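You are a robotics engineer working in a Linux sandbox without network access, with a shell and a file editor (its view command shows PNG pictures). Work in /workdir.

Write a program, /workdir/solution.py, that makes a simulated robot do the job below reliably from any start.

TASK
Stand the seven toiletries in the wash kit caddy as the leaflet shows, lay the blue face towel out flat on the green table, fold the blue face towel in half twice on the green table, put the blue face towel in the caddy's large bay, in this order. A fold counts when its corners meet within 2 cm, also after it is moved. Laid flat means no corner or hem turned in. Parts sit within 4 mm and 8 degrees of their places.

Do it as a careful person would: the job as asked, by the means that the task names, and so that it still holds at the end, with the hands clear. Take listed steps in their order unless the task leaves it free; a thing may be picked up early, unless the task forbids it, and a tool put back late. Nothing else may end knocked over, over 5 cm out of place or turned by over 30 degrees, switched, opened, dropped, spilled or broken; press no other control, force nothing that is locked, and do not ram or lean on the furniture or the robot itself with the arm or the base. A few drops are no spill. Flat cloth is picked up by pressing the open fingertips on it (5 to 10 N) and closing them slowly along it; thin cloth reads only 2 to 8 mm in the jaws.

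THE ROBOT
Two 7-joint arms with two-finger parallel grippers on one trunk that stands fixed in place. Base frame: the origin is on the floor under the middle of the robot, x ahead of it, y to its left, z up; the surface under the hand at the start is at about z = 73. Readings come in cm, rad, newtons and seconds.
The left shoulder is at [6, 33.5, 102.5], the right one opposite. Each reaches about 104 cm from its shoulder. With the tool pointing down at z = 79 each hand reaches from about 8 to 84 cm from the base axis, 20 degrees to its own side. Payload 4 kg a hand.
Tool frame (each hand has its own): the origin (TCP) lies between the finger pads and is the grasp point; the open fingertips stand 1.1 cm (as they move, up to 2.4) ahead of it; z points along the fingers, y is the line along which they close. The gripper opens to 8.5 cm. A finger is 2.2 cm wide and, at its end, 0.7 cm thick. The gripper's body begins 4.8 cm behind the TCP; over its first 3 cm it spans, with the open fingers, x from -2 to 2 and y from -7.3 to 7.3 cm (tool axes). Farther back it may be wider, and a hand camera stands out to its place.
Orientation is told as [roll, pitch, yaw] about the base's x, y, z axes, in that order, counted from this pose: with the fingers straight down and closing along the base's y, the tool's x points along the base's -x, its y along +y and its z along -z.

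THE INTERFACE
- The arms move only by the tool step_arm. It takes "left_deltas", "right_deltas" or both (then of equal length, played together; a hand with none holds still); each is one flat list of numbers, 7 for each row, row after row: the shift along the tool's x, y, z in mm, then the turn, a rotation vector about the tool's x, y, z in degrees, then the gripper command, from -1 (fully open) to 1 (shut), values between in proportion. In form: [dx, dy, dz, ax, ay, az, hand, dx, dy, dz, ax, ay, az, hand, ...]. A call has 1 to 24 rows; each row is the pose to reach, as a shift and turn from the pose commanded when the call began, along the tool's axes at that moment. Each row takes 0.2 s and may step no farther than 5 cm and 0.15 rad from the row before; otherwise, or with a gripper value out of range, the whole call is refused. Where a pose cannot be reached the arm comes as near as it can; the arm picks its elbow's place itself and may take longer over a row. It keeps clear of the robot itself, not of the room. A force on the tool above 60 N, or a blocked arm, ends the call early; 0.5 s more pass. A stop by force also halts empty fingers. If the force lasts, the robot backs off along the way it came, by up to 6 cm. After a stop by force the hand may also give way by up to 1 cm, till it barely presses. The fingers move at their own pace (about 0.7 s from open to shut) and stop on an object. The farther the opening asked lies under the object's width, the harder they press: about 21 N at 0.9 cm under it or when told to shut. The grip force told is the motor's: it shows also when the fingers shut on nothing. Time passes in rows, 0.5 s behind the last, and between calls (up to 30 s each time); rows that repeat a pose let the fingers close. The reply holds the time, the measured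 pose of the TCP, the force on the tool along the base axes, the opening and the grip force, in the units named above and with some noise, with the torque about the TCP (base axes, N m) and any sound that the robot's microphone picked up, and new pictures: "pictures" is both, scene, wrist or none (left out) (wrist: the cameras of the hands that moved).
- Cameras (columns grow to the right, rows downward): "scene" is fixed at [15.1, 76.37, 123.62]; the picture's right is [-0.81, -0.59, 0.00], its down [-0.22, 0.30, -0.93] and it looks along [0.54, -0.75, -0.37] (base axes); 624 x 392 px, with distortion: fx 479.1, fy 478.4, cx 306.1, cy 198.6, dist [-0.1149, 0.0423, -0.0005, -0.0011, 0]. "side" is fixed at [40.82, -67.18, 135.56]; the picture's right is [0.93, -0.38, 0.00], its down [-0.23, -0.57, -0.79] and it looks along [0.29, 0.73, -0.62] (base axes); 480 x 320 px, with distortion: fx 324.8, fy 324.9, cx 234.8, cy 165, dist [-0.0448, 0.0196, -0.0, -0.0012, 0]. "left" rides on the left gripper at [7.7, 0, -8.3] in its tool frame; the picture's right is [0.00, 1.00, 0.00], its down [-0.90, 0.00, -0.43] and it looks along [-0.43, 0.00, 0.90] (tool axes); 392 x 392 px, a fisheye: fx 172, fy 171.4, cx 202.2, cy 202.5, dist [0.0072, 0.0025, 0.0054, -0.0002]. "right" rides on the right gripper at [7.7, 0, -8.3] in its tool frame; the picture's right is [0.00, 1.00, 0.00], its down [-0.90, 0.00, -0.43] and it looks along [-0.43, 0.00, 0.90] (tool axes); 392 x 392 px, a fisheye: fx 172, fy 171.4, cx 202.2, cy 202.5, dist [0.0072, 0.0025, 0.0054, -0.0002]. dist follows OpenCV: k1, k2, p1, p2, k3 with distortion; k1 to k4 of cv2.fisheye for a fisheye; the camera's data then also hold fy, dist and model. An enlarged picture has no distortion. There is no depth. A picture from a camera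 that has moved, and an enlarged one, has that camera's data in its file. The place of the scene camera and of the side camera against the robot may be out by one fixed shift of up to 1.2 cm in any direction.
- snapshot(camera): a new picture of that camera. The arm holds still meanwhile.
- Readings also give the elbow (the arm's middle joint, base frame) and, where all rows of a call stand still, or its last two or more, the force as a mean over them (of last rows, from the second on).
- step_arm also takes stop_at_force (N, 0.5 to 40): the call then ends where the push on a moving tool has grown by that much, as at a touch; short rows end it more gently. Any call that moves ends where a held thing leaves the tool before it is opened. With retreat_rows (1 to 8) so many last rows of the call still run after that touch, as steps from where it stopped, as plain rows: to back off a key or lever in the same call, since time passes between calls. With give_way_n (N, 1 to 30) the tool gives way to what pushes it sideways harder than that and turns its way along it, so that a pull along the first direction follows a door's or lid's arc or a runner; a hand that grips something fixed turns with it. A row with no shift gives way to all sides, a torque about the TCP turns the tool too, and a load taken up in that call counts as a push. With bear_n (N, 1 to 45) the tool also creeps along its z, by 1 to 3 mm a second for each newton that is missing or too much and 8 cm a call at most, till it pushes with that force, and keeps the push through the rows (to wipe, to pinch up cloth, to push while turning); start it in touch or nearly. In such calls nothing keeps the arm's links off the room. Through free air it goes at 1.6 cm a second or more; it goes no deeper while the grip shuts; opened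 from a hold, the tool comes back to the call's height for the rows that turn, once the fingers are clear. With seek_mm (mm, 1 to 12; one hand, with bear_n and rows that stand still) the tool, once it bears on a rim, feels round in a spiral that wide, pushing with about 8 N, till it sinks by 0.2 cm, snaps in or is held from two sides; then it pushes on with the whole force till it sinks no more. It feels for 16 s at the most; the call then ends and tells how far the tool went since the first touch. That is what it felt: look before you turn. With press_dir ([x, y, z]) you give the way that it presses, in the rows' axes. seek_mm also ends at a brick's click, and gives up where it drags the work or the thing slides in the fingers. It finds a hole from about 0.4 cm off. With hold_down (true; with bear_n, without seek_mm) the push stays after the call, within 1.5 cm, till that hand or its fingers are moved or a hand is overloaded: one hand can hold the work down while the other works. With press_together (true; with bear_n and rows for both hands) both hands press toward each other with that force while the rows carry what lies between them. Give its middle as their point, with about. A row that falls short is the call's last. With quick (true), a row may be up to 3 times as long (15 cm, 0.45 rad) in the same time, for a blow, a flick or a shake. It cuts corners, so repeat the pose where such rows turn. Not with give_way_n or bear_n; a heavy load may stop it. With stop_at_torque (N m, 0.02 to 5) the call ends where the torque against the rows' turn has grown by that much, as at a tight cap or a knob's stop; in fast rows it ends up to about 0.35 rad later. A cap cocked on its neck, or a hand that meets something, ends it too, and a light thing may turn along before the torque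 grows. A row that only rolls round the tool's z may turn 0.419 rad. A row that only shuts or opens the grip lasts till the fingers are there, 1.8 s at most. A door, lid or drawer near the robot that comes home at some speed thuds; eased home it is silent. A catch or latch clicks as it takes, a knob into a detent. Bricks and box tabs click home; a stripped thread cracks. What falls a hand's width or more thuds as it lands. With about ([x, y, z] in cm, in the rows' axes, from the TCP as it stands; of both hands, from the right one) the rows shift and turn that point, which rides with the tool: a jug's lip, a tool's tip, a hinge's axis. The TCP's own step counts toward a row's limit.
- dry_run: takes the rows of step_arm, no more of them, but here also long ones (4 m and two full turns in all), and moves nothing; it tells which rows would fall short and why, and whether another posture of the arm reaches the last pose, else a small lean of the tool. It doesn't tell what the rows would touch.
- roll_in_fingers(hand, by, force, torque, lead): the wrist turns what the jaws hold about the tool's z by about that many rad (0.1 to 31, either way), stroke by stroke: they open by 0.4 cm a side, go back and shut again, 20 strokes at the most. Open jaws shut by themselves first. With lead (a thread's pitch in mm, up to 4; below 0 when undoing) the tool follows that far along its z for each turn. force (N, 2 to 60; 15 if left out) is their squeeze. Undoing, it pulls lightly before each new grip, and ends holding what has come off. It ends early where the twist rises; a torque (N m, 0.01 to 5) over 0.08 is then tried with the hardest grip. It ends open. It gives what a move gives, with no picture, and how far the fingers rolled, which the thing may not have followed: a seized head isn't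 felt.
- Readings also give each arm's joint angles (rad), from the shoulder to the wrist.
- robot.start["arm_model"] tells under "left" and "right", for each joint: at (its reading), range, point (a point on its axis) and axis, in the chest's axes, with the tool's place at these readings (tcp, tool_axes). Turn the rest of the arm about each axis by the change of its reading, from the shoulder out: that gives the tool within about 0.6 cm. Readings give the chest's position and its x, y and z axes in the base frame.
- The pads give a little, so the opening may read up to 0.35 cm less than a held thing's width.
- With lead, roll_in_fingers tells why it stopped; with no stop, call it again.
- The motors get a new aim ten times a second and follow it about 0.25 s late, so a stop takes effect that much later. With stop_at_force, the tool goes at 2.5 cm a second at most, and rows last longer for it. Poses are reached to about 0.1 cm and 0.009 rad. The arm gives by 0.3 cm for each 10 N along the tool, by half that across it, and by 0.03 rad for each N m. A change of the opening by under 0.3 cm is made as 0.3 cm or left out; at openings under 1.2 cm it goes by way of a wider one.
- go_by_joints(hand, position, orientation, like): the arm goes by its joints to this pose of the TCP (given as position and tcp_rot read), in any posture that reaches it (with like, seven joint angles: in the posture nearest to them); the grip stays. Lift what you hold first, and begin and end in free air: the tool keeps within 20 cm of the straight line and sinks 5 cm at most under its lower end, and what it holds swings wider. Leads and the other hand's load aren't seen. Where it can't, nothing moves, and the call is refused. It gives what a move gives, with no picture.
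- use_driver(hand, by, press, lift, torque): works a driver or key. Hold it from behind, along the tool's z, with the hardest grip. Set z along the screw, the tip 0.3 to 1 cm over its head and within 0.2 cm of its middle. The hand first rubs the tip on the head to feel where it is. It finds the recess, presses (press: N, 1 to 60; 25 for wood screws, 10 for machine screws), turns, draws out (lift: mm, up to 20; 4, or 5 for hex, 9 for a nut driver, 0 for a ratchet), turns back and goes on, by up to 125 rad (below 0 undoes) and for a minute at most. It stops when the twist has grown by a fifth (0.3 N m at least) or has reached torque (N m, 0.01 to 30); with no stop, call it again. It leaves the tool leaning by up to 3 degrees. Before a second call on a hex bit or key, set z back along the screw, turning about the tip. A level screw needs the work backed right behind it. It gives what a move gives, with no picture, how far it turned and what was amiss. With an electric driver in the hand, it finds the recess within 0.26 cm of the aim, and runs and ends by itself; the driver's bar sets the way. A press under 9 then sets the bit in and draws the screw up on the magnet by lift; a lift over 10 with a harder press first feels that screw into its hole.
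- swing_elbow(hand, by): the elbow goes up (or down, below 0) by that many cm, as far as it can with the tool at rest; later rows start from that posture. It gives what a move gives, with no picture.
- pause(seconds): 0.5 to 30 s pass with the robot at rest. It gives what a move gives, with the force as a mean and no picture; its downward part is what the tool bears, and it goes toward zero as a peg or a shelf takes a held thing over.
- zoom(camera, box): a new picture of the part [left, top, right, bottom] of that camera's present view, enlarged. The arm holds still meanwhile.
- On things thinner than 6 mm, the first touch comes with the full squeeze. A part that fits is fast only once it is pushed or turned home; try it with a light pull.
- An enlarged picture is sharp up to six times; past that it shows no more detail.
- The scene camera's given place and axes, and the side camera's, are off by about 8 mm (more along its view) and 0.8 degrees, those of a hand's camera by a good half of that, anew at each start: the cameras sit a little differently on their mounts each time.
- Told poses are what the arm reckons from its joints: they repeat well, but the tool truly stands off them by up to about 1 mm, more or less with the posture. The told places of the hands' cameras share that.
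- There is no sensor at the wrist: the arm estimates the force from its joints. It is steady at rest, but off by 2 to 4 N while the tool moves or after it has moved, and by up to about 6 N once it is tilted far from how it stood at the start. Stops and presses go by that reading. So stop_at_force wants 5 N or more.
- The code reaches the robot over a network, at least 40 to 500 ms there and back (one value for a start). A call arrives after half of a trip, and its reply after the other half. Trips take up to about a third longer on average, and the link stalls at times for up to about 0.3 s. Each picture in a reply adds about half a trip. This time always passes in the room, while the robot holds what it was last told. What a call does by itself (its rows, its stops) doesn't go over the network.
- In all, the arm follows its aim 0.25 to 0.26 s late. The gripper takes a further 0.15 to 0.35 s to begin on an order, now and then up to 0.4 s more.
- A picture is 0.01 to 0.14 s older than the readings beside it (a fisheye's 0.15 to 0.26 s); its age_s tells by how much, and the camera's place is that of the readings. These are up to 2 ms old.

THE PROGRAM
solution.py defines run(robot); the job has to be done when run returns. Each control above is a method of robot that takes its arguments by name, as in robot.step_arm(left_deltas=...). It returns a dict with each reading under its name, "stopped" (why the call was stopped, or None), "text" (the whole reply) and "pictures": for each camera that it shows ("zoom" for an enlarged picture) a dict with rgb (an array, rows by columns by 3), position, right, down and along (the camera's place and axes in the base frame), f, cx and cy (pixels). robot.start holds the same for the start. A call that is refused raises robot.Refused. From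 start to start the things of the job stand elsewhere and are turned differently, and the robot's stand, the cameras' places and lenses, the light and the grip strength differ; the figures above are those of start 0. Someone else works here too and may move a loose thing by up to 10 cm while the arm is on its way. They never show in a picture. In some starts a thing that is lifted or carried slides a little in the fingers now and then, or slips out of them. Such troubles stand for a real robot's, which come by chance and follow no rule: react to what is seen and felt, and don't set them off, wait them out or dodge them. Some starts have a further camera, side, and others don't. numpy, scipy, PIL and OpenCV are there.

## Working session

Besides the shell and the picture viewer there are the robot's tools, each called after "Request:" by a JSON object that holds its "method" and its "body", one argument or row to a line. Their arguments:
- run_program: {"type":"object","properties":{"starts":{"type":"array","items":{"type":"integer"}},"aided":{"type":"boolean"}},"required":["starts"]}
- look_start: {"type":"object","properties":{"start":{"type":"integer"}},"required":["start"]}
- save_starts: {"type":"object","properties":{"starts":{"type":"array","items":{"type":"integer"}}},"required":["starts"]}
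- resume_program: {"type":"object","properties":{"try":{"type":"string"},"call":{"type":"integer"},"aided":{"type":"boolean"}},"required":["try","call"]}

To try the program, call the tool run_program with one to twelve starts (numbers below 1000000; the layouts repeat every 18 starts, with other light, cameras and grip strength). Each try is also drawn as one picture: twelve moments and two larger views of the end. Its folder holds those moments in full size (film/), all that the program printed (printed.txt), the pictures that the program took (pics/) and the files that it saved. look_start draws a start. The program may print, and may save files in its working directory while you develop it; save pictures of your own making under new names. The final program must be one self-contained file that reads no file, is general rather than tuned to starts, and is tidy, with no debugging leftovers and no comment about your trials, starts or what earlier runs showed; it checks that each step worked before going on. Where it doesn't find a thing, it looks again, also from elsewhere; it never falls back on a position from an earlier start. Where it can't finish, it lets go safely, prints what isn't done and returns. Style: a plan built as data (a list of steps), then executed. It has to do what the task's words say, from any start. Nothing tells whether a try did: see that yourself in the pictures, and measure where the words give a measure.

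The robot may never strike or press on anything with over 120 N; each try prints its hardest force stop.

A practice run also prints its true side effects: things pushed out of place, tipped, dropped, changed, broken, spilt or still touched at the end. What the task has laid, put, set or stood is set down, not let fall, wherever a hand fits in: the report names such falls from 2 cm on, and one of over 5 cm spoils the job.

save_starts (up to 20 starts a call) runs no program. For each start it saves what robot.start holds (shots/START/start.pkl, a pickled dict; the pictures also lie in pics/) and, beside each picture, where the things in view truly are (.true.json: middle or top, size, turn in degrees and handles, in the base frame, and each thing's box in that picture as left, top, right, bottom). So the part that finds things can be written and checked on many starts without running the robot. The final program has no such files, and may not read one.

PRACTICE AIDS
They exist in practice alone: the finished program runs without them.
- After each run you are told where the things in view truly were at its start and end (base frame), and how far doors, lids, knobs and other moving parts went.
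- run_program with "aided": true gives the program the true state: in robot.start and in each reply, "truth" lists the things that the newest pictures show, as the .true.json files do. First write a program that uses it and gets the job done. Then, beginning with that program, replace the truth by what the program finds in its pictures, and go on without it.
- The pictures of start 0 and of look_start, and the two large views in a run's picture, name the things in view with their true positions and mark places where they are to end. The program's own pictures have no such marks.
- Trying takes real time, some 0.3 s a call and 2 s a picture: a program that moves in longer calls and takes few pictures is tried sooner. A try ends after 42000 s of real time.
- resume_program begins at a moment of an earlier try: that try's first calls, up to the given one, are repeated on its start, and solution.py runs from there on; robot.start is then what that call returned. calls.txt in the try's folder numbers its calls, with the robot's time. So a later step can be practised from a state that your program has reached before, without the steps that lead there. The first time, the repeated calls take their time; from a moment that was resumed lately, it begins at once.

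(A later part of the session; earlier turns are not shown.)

```bash
cd /workdir && cat dev/final.sh && for s in 325 328 331 334; do echo == $s; ls runs/024_start$s | head -20; grep -h '^SQ' runs/024_start$s/*.txt; done; python3 dev/tc.py 024
```

```text
#!/bin/bash
cd /workdir; cat dev/p[1-6]_*.py | grep -v '#DBG$' > solution.py; python3 -m py_compile solution.py; python3 dev/lint.py solution.py -u; wc -l solution.py; date
== 325
calls.txt
film
film.png
log.txt
pics
pics.pkl
printed.txt
solution.py
SQ start [ 6.1 -8.   0.3] [ 0.4  0.2  0.5  0.3 -0.2  1.  -0.2  1.   2. ] max 1.3 mid [ 0.1 -0.5] 77.3
SQ stroke-1.1 [ 6.1 -8.1  0.3] [ 0.4 -0.   0.5  0.2 -0.4  1.  -0.1  0.6  1.9] max 1.04 mid [ 0.1 -0.7] 77.1
SQ down [ 6.1 -8.1  0.3] [ 0.4 -0.   0.5  0.2 -0.4  1.  -0.1  0.6  1.9] max 1.04 mid [ 0.1 -0.7] 77.1
SQ wall1.0 1.0 [ 6.1 -8.1  0.3] [ 0.4 -0.   0.5  0.2 -0.4  1.  -0.1  0.6  1.9] max 1.04 mid [ 0.1 -0.7] 77.1
SQ wall1.0 1.6 [ 6.1 -8.1  0.3] [ 0.4 -0.   0.5  0.2 -0.4  1.  -0.1  0.6  1.9] max 1.04 mid [ 0.1 -0.7] 77.1
SQ wall1.0 2.2 [ 6.1 -8.1  0.3] [ 0.4 -0.   0.5  0.2 -0.4  1.  -0.1  0.6  1.9] max 1.04 mid [ 0.1 -0.8] 77.1
SQ wall1.0 2.8 [ 6.1 -8.1  0.3] [ 0.4 -0.   0.5  0.2 -0.4  1.  -0.1  0.6  1.9] max 1.04 mid [ 0.1 -0.8] 77.5
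SQ wall1.0 3.4 [ 6.1 -8.1  0.3] [ 0.4 -0.   0.5  0.2 -0.5  1.  -0.1  0.6  1.9] max 1.14 mid [ 0.1 -0.9] 77.5
SQ wall1.0 4.0 [ 6.1 -8.1  0.3] [ 0.4 -0.1  0.5  0.2 -0.5  1.  -0.1  0.5  1.9] max 1.04 mid [ 0.1 -1. ] 77.6
SQ wall1.0 4.5 [ 6.  -8.2  0.3] [ 0.4 -0.3  0.5  0.2 -0.7  1.  -0.1  0.3  1.9] max 1.04 mid [ 0.1 -1.3] 77.5
SQ end [ 6.  -8.2  0.3] [ 0.4 -0.3  0.5  0.2 -0.7  1.   0.   0.4  1.9] max 1.12 mid [ 0.1 -1.1] 77.1
== 328
calls.txt
film
film.png
log.txt
pics
pics.pkl
printed.txt
solution.py
SQ start [ 6.1 -7.1  0.3] [ 0.1 -0.7  0.3  0.3 -1.1  0.8 -0.   0.2  1.9] max 1.32 mid [ 0.5 -0. ] 77.6
SQ down [ 6.1 -7.1  0.3] [ 0.1 -0.7  0.3  0.3 -1.1  0.8 -0.   0.2  1.9] max 1.32 mid [ 0.5 -0. ] 77.6
SQ wall1.0 1.0 [ 6.1 -7.1  0.3] [ 0.1 -0.7  0.3  0.3 -1.1  0.8 -0.   0.2  1.9] max 1.32 mid [ 0.5 -0. ] 77.6
SQ wall1.0 1.6 [ 6.1 -7.1  0.3] [ 0.1 -0.7  0.3  0.3 -1.1  0.8 -0.   0.2  1.9] max 1.32 mid [ 0.5 -0.1] 77.6
SQ wall1.0 2.2 [ 6.1 -7.1  0.3] [ 0.1 -0.7  0.3  0.3 -1.1  0.8 -0.   0.2  1.9] max 1.32 mid [ 0.5 -0.1] 77.5
SQ wall1.0 2.8 [ 6.1 -7.1  0.3] [ 0.1 -0.7  0.3  0.3 -1.2  0.8  0.1  0.2  1.9] max 1.4 mid [ 0.5 -0.3] 77.5
SQ wall1.0 3.4 [ 6.1 -7.1  0.3] [ 0.1 -0.8  0.3  0.3 -1.2  0.8  0.1  0.1  1.9] max 1.3 mid [ 0.5 -0.4] 77.6
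SQ wall1.0 4.0 [ 6.1 -7.1  0.3] [ 0.1 -0.8  0.3  0.4 -1.2  0.8  0.1  0.1  1.9] max 1.32 mid [ 0.5 -0.5] 78.0
SQ wall1.0 4.5 [ 6.2 -7.2  0.3] [ 0.1 -0.7  0.3  0.3 -1.2  0.8 -0.   0.1  1.9] max 1.32 mid [ 0.5 -0.7] 78.0
SQ end [ 6.2 -7.2  0.3] [ 0.1 -0.7  0.4  0.3 -1.1  0.8 -0.   0.2  1.9] max 1.32 mid [ 0.5 -0.4] 77.6
== 331
calls.txt
film
film.png
log.txt
pics
pics.pkl
printed.txt
solution.py
SQ start [ 6.2 -6.7  0.3] [-0.  -0.8  0.3 -0.  -1.1  0.8  0.   0.1  2.2] max 1.2 mid [0.3 0.2] 77.5
SQ stroke1.0 [ 6.2 -6.6  0.3] [-0.  -0.6  0.5  0.1 -0.7  1.   0.   0.6  2.1] max 1.3 mid [0.4 0.5] 77.1
SQ down [ 6.2 -6.6  0.3] [-0.  -0.6  0.5  0.1 -0.7  1.   0.   0.6  2.1] max 1.3 mid [0.4 0.5] 77.1
SQ wall1.0 1.0 [ 6.2 -6.7  0.3] [-0.  -0.5  0.5  0.1 -0.6  1.   0.   0.7  2.1] max 1.3 mid [0.3 0.4] 77.1
SQ wall1.0 1.6 [ 6.2 -6.7  0.3] [-0.  -0.5  0.5  0.1 -0.6  1.   0.1  0.7  2.1] max 1.3 mid [0.3 0.4] 77.1
SQ wall1.0 2.2 [ 6.2 -6.7  0.3] [-0.  -0.5  0.5  0.1 -0.6  1.   0.1  0.7  2.1] max 1.3 mid [0.3 0.2] 77.1
SQ wall1.0 2.8 [ 6.2 -6.7  0.3] [ 0.1 -0.6  0.4  0.2 -0.7  1.   0.2  0.6  2.1] max 1.3 mid [0.3 0.1] 77.3
SQ wall1.0 3.4 [ 6.2 -6.7  0.3] [ 0.1 -0.6  0.4  0.3 -0.7  1.   0.2  0.6  2.1] max 1.3 mid [ 0.3 -0.1] 77.6
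SQ wall1.0 4.0 [ 6.2 -6.7  0.3] [ 0.2 -0.6  0.4  0.3 -0.7  1.   0.2  0.6  2. ] max 1.3 mid [ 0.3 -0.3] 78.1
SQ wall1.0 4.5 [ 6.2 -6.7  0.3] [ 0.2 -0.6  0.4  0.3 -0.7  1.   0.2  0.5  2. ] max 1.2 mid [ 0.4 -0.5] 78.2
SQ end [ 6.2 -6.7  0.3] [ 0.2 -0.6  0.4  0.3 -0.7  1.   0.2  0.6  2. ] max 1.3 mid [ 0.3 -0.3] 78.1
== 334
calls.txt
film
film.png
log.txt
pics
pics.pkl
printed.txt
solution.py
SQ start [ 6.1 -7.3  0.3] [-0.1 -0.7  0.4  0.5 -0.4  1.1  0.2  0.6  2.1] max 1.33 mid [ 0.2 -0. ] 77.3
SQ down [ 6.1 -7.3  0.3] [-0.1 -0.7  0.4  0.5 -0.4  1.1  0.2  0.6  2.1] max 1.33 mid [ 0.2 -0. ] 77.3
SQ wall1.0 1.0 [ 6.1 -7.3  0.3] [-0.1 -0.7  0.4  0.5 -0.4  1.1  0.2  0.5  2.1] max 1.24 mid [ 0.2 -0.1] 77.3
SQ wall1.0 1.6 [ 6.1 -7.3  0.3] [-0.1 -0.7  0.4  0.5 -0.4  1.1  0.2  0.5  2.1] max 1.24 mid [ 0.2 -0.1] 77.3
SQ wall1.0 2.2 [ 6.1 -7.3  0.3] [-0.1 -0.7  0.4  0.5 -0.4  1.1  0.2  0.5  2.1] max 1.24 mid [ 0.2 -0.2] 77.4
SQ wall1.0 2.8 [ 6.1 -7.3  0.3] [-0.1 -0.8  0.4  0.5 -0.5  1.1  0.2  0.5  2.1] max 1.33 mid [ 0.2 -0.2] 77.5
SQ wall1.0 3.4 [ 6.1 -7.3  0.3] [-0.1 -0.8  0.4  0.6 -0.5  1.1  0.3  0.4  2.1] max 1.26 mid [ 0.2 -0.4] 77.5
SQ wall1.0 4.0 [ 6.2 -7.5  0.3] [-0.2 -0.8  0.3  0.5 -0.7  1.   0.2  0.2  2.1] max 1.08 mid [ 0.2 -0.7] 77.6
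SQ wall1.0 4.5 [ 6.2 -7.7  0.3] [-0.2 -0.9  0.2  0.4 -0.8  0.9  0.1  0.1  2.1] max 1.04 mid [ 0.2 -1.1] 77.5
SQ end [ 6.2 -7.7  0.3] [-0.2 -0.9  0.2  0.4 -0.8  0.9  0.1  0.1  2.2] max 1.04 mid [ 0.2 -0.9] 77.2
== 324 F2   0.3, 0.7,-1.0 |  0.0, 0.1,-0.6 |  0.2,-0.6, 0.3 | -0.5,-0.2, 1.1 max 1.2
       BAY -0.4, 0.7,-0.8 | -0.2, 0.3,-0.4 |  0.4,-0.6, 0.0 |  0.1,-0.5, 1.1 max 1.5 [1.56] kind=edge  
       chg -0.6, 0.1      | -0.2, 0.3      |  0.2,-0.0      |  0.6,-0.3     
       BAY -0.2, 0.9,-0.7 | -0.0, 0.5,-0.2 |  0.3,-0.8,-0.2 | -0.0,-0.7, 1.0 max 1.8 [1.56] stroke=-1.1  
       chg -0.5, 0.3      | -0.1, 0.5      |  0.1,-0.2      |  0.5,-0.5     
       BAY -0.2, 1.7,-0.3 |  0.0, 0.3,-0.1 |  0.0,-0.4,-0.3 |  0.2,-1.6, 0.8 max 3.3 [1.56] kind=edge at=5.0  
       chg -0.5, 1.0      |  0.0, 0.2      | -0.2, 0.2      |  0.7,-1.4     
== 325 F2   0.0, 0.3,-1.0 |  0.2,-0.2,-0.4 |  0.2,-0.6, 0.3 | -0.5, 0.4, 1.0 max 1.2
       BAY -0.1,-0.2,-0.9 |  0.3,-0.0,-0.4 |  0.2,-0.5, 0.1 | -0.3, 0.8, 1.1 max 1.3 [1.33] kind=wall  
       chg -0.1,-0.6      |  0.1, 0.1      | -0.1, 0.1      |  0.1, 0.3     
       BAY -0.1,-0.0,-0.8 |  0.3,-0.0,-0.3 |  0.1,-0.5, 0.2 | -0.2, 0.6, 1.0 max 1.0 [1.33] stroke=-1.1  
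       chg -0.2,-0.4      |  0.1, 0.1      | -0.2, 0.1      |  0.2, 0.1     
       BAY -0.2, 0.1,-0.8 |  0.2,-0.1,-0.3 |  0.0,-0.5, 0.2 | -0.2, 0.6, 1.0 max 1.1 [1.33] kind=wall at=1.0  
       chg -0.2,-0.2      |  0.0, 0.0      | -0.2, 0.0      |  0.3, 0.1     
== 326 F2   0.3, 0.5,-1.0 |  0.4,-0.2,-0.4 |  0.0,-0.8, 0.3 | -0.6, 0.5, 1.0 max 1.4
       BAY  0.4, 0.7,-1.5 |  0.2,-0.4,-0.5 | -0.2,-0.9, 0.1 | -0.3, 0.6, 2.0 max 1.7 [1.56] kind=edge  
       chg  0.1, 0.2      | -0.2,-0.2      | -0.2,-0.1      |  0.3, 0.1     
       BAY  0.3, 0.8,-1.7 |  0.2,-0.4,-0.3 | -0.2,-0.9, 0.4 | -0.3, 0.6, 1.6 max 1.8 [1.56] stroke=-1.1  
       chg  0.1, 0.3      | -0.1,-0.2      | -0.3,-0.1      |  0.3, 0.1     
       BAY  0.4, 1.1,-1.0 |  0.0,-0.2,-1.0 | -0.2,-1.0,-0.2 | -0.2, 0.0, 2.1 max 2.2 [1.56] kind=edge at=3.0  
       chg  0.1, 0.6      | -0.4, 0.0      | -0.2,-0.2      |  0.4,-0.5     
== 327 F2  -0.5, 0.5,-1.1 | -0.1,-0.2,-0.8 |  0.2,-0.7, 0.4 |  0.3, 0.4, 1.3 max 1.4
       BAY -0.8,-0.4,-1.0 | -0.5,-0.8,-0.5 |  0.3, 0.0, 0.2 |  0.9, 1.1, 1.4 max 2.4 [1.24] kind=edge  
       chg -0.3,-0.9      | -0.4,-0.6      |  0.1, 0.7      |  0.6, 0.7     
       BAY -0.8,-0.4,-1.0 | -0.5,-0.8,-0.5 |  0.3, 0.0, 0.2 |  0.9, 1.1, 1.4 max 2.4 [1.24] stroke=0.0  
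       chg -0.3,-0.9      | -0.4,-0.6      |  0.1, 0.7      |  0.6, 0.7     
       BAY -0.6, 0.7,-1.6 | -0.4,-0.9,-0.5 |  0.2,-0.4, 0.5 |  0.7, 0.6, 1.5 max 1.9 [1.24] kind=edge at=5.0  
       chg -0.1, 0.2      | -0.3,-0.7      |  0.0, 0.3      |  0.4, 0.2     
== 328 F2   0.1, 0.6,-1.0 |  0.2, 0.0,-0.5 |  0.3,-0.9, 0.2 | -0.5, 0.3, 1.2 max 1.5
       BAY -0.1, 0.4,-0.8 |  0.0,-0.3,-0.5 |  0.1,-0.7, 0.1 | -0.1, 0.6, 1.1 max 1.3 [1.36] kind=wall  
       chg -0.1,-0.2      | -0.1,-0.3      | -0.2, 0.2      |  0.5, 0.3     
       BAY -0.1, 0.4,-0.8 |  0.0,-0.3,-0.5 |  0.1,-0.7, 0.1 | -0.1, 0.6, 1.1 max 1.3 [1.36] stroke=0.0  
       chg -0.1,-0.2      | -0.1,-0.3      | -0.2, 0.2      |  0.5, 0.3     
       BAY -0.1, 0.4,-0.8 |  0.0,-0.3,-0.4 |  0.1,-0.7, 0.0 | -0.1, 0.6, 1.1 max 1.3 [1.36] kind=wall at=1.0  
       chg -0.1,-0.2      | -0.1,-0.3      | -0.2, 0.2      |  0.5, 0.3     
== 329 F2   0.3, 0.5,-1.1 |  0.2,-0.6,-0.4 | -0.1,-0.3, 0.4 | -0.4, 0.3, 1.2 max 1.1
       BAY  0.3, 0.4,-0.9 | -0.2,-0.8,-0.7 |  0.1,-0.0, 0.2 | -0.1, 0.5, 1.2 max 1.3 [1.41] kind=edge  
       chg  0.0,-0.1      | -0.5,-0.2      |  0.1, 0.2      |  0.3, 0.1     
       BAY  0.3, 0.4,-0.9 | -0.2,-0.8,-0.7 |  0.1,-0.0, 0.2 | -0.1, 0.5, 1.2 max 1.3 [1.41] stroke=0.0  
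       chg  0.0,-0.1      | -0.5,-0.2      |  0.1, 0.2      |  0.3, 0.1     
       BAY  0.2, 0.3,-0.9 | -0.2,-0.7,-0.8 |  0.0,-0.1, 0.2 | -0.0, 0.5, 1.4 max 1.2 [1.41] kind=edge at=3.0  
       chg -0.0,-0.2      | -0.5,-0.1      |  0.1, 0.2      |  0.4, 0.2     
== 330 F2   0.2, 0.6,-0.8 |  0.0,-0.1,-0.3 |  0.1,-0.5, 0.2 | -0.3,-0.1, 0.9 max 1.1
       BAY -0.1,-0.5,-1.0 |  0.2, 0.3,-0.4 |  0.1,-0.1, 0.1 | -0.2, 0.1, 1.2 max 0.9 [1.37] kind=edge  
       chg -0.3,-1.1      |  0.2, 0.4      |  0.0, 0.4      |  0.0, 0.2     
       BAY -0.1,-0.7,-0.8 |  0.2, 0.4,-0.3 |  0.3, 0.0, 0.2 | -0.5, 0.3, 1.0 max 1.1 [1.37] stroke=1.0  
       chg -0.3,-1.3      |  0.2, 0.5      |  0.2, 0.5      | -0.2, 0.4     
       BAY -0.4, 0.8,-1.5 |  0.0,-0.1,-0.2 |  0.3,-0.4, 0.3 | -0.1,-0.2, 1.4 max 1.4 [1.37] kind=edge at=5.0  
       chg -0.5, 0.1      |  0.0,-0.1      |  0.2, 0.0      |  0.2,-0.1     
== 331 F2  -0.1, 0.4,-1.0 | -0.0,-0.0,-0.5 |  0.3,-0.6, 0.2 | -0.1, 0.3, 1.2 max 1.1
       BAY  0.0, 0.5,-0.8 |  0.0,-0.4,-0.5 |  0.0,-0.7,-0.0 |  0.0, 0.6, 1.4 max 1.2 [1.4] kind=wall  
       chg  0.1, 0.1      |  0.0,-0.3      | -0.3,-0.0      |  0.1, 0.3     
       BAY -0.0, 0.2,-0.9 | -0.0,-0.4,-0.4 |  0.1,-0.5, 0.1 | -0.0, 0.8, 1.2 max 1.3 [1.4] stroke=1.0  
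       chg  0.1,-0.2      | -0.0,-0.4      | -0.2, 0.1      |  0.1, 0.5     
       BAY -0.2, 0.2,-0.8 |  0.0,-0.4,-0.4 |  0.1,-0.5, 0.2 |  0.0, 0.8, 1.1 max 1.3 [1.4] kind=wall at=1.0  
       chg -0.0,-0.2      |  0.0,-0.4      | -0.2, 0.1      |  0.2, 0.5     
== 332 F2   0.1, 0.5,-0.9 | -0.0,-0.2,-0.3 |  0.3,-0.6, 0.2 | -0.4, 0.4, 0.9 max 1.2
       BAY -0.1,-0.1,-0.9 |  0.1,-0.0,-0.4 |  0.2,-0.3, 0.1 | -0.3, 0.5, 1.1 max 0.9 [1.19] kind=edge  
       chg -0.2,-0.6      |  0.2, 0.2      | -0.0, 0.3      |  0.1, 0.1     
       BAY -0.1,-0.2,-0.9 |  0.1,-0.2,-0.4 |  0.2,-0.4, 0.2 | -0.3, 0.9, 1.1 max 1.4 [1.19] stroke=1.0  
       chg -0.2,-0.7      |  0.2, 0.0      | -0.0, 0.2      |  0.1, 0.5     
       BAY -0.3, 0.0,-1.4 | -0.3,-0.1,-0.7 |  0.4,-0.5, 0.2 |  0.1, 0.5, 1.8 max 1.0 [1.19] kind=edge at=3.0  
       chg -0.4,-0.5      | -0.2, 0.2      |  0.2, 0.1      |  0.5, 0.2     
== 333 F2  -0.0, 0.6,-0.9 |  0.1,-0.0,-0.4 |  0.1,-0.7, 0.2 | -0.2, 0.2, 1.2 max 1.3
       BAY -0.1, 0.1,-0.9 | -0.1,-0.6,-0.5 |  0.0,-0.5, 0.1 |  0.1, 0.9, 1.2 max 1.5 [1.33] kind=edge  
       chg -0.1,-0.4      | -0.2,-0.5      | -0.0, 0.3      |  0.3, 0.7     
       BAY -0.1, 0.1,-0.9 | -0.1,-0.6,-0.5 |  0.0,-0.5, 0.1 |  0.1, 0.9, 1.2 max 1.5 [1.33] stroke=0.0  
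       chg -0.1,-0.4      | -0.2,-0.5      | -0.0, 0.3      |  0.3, 0.7     
       BAY -0.2, 1.5,-1.1 | -0.2, 0.9,-1.1 |  0.2,-1.8,-0.2 |  0.2,-0.8, 2.3 max 3.3 [1.33] kind=edge at=5.0  
       chg -0.2, 1.0      | -0.3, 1.0      |  0.1,-1.0      |  0.4,-1.0     
== 334 F2   0.0, 0.5,-1.0 |  0.1,-0.1,-0.4 |  0.4,-0.5, 0.4 | -0.5, 0.2, 1.1 max 1.1
       BAY -0.2, 0.1,-0.9 | -0.2,-0.6,-0.5 |  0.3,-0.3, 0.2 |  0.0, 0.7, 1.2 max 1.3 [1.49] kind=wall  
       chg -0.2,-0.4      | -0.3,-0.5      | -0.0, 0.2      |  0.5, 0.6     
       BAY -0.2, 0.1,-0.9 | -0.2,-0.6,-0.5 |  0.3,-0.3, 0.2 |  0.0, 0.7, 1.2 max 1.3 [1.49] stroke=0.0  
       chg -0.2,-0.4      | -0.3,-0.5      | -0.0, 0.2      |  0.5, 0.6     
       BAY -0.1, 0.4,-0.8 | -0.3,-0.5,-0.6 |  0.3,-0.4, 0.1 |  0.0, 0.5, 1.4 max 1.0 [1.49] kind=wall at=1.0  
       chg -0.1,-0.1      | -0.3,-0.4      | -0.0, 0.1      |  0.5, 0.3     
== 335 F2   0.5, 0.2,-1.0 |  0.1,-0.6,-0.4 |  0.6,-0.4, 0.2 | -1.3, 0.8, 1.1 max 2.2
       BAY  0.0,-0.3,-1.2 |  0.2,-0.2,-0.6 |  0.6,-0.0,-0.1 | -0.9, 0.7, 1.8 max 1.7 [1.25] kind=edge  
       chg -0.4,-0.6      |  0.1, 0.4      |  0.0, 0.3      |  0.3,-0.1     
       BAY  0.0,-0.3,-1.2 |  0.2,-0.2,-0.6 |  0.6,-0.0,-0.1 | -0.9, 0.7, 1.8 max 1.7 [1.25] stroke=0.0  
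       chg -0.4,-0.6      |  0.1, 0.4      |  0.0, 0.3      |  0.3,-0.1     
       BAY -0.1, 1.1,-1.4 |  0.3,-0.5,-0.8 |  0.6,-0.7, 0.1 | -0.8, 0.2, 1.9 max 1.9 [1.25] kind=edge at=3.0  
       chg -0.6, 0.9      |  0.2, 0.1      | -0.0,-0.3      |  0.5,-0.6     
```

```bash
cd /workdir && cat dev/e13.py
```

```text
VARIANTS = {'kind': (('edge', 'wall', 'edge'), 1), 'stroke': ((-1.1, 0.0, 1.0, 0.0), 3), 'at': ((5.0, 1.0, 3.0), 1)}
_plan = make_plan
def make_plan(job): return _plan(job) + [Step('exp', _exp, tries=1)]
def _exp(job):
    body, arm, caddy = job.body, job.right, job.caddy
    def see(tag):
        body.rest(); body.robot.snapshot(camera='right'); c = _C()[[2, 1, 0, 3]]
        p = np.column_stack([caddy.own(c) - BAY_MIDDLE, c[:, 2] - FLOOR]); t = TRUTH['blue face towel']
        log('SQ', tag, p[0].round(1), (p - p[0]).ravel()[3:].round(1), 'max', round(np.linalg.norm(p[:, None, :2] - p[None, :, :2], axis=2).max(), 2), 'mid', (caddy.own(t['centre']) - BAY_MIDDLE).round(1), t['top_z'])
        return c
    c = see('start'); s = V('stroke', 0)
    if s:
        p = towel_pose(job, 'right', c[3, :2] + [-4, 3], FLOOR + 3.6, -np.pi)
        job.go('right', raised(p, 9), -np.pi, 0.0); body.move({'right': p}, step=2)
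        body.follow({'right': raised(p, -2.0)}, step=.3, stop_at_force=6)
        body.follow({'right': shifted(arm.pose, [0, s, 0])}, step=.3, bear_n=4)
        body.move({'right': arm.in_reach(raised(arm.pose, 9))}, step=1); see(f'stroke{s}')
    lies_in_bay(job)
    edge, at = V('kind', 0) == 'edge', V('at', 0); way, w = (1.0 if edge else -1.0), 6.0
    def pose(push):
        tips = make_pose(caddy.at((BAY_MIDDLE[0] + at, way * (push - 9.1 - w / 2))), FLOOR + 0.15, caddy.place[2] - (0 if edge else np.pi))
        tips[3:5] = arm.in_reach(tips_at(raised(tips, 1.5), w), level=True)[3:5]
        return tips_at(raised(tips, 1.1 * np.linalg.norm(tips[3:5])), w)
    job.go('right', raised(pose(0), 12), pose(0)[5], w); body.move({'right': raised(pose(0), 3.5)}, step=2)
    body.follow({'right': pose(0)}, step=0.4, stop_at_force=10); see('down')
    for push in (1.0, 1.6, 2.2, 2.8, 3.4) + (() if edge else (4.0, 4.5)):
        body.follow({'right': pose(push)}, step=0.3, stop_at_force=12); see(f"{'edge' if edge else 'wall'}{at} {push}")
    body.follow({'right': pose(push - 1.2)}, step=0.4)
    body.move({'right': arm.in_reach(raised(arm.pose, 9))}, step=1); see('end')
    lies_in_bay(job)
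```

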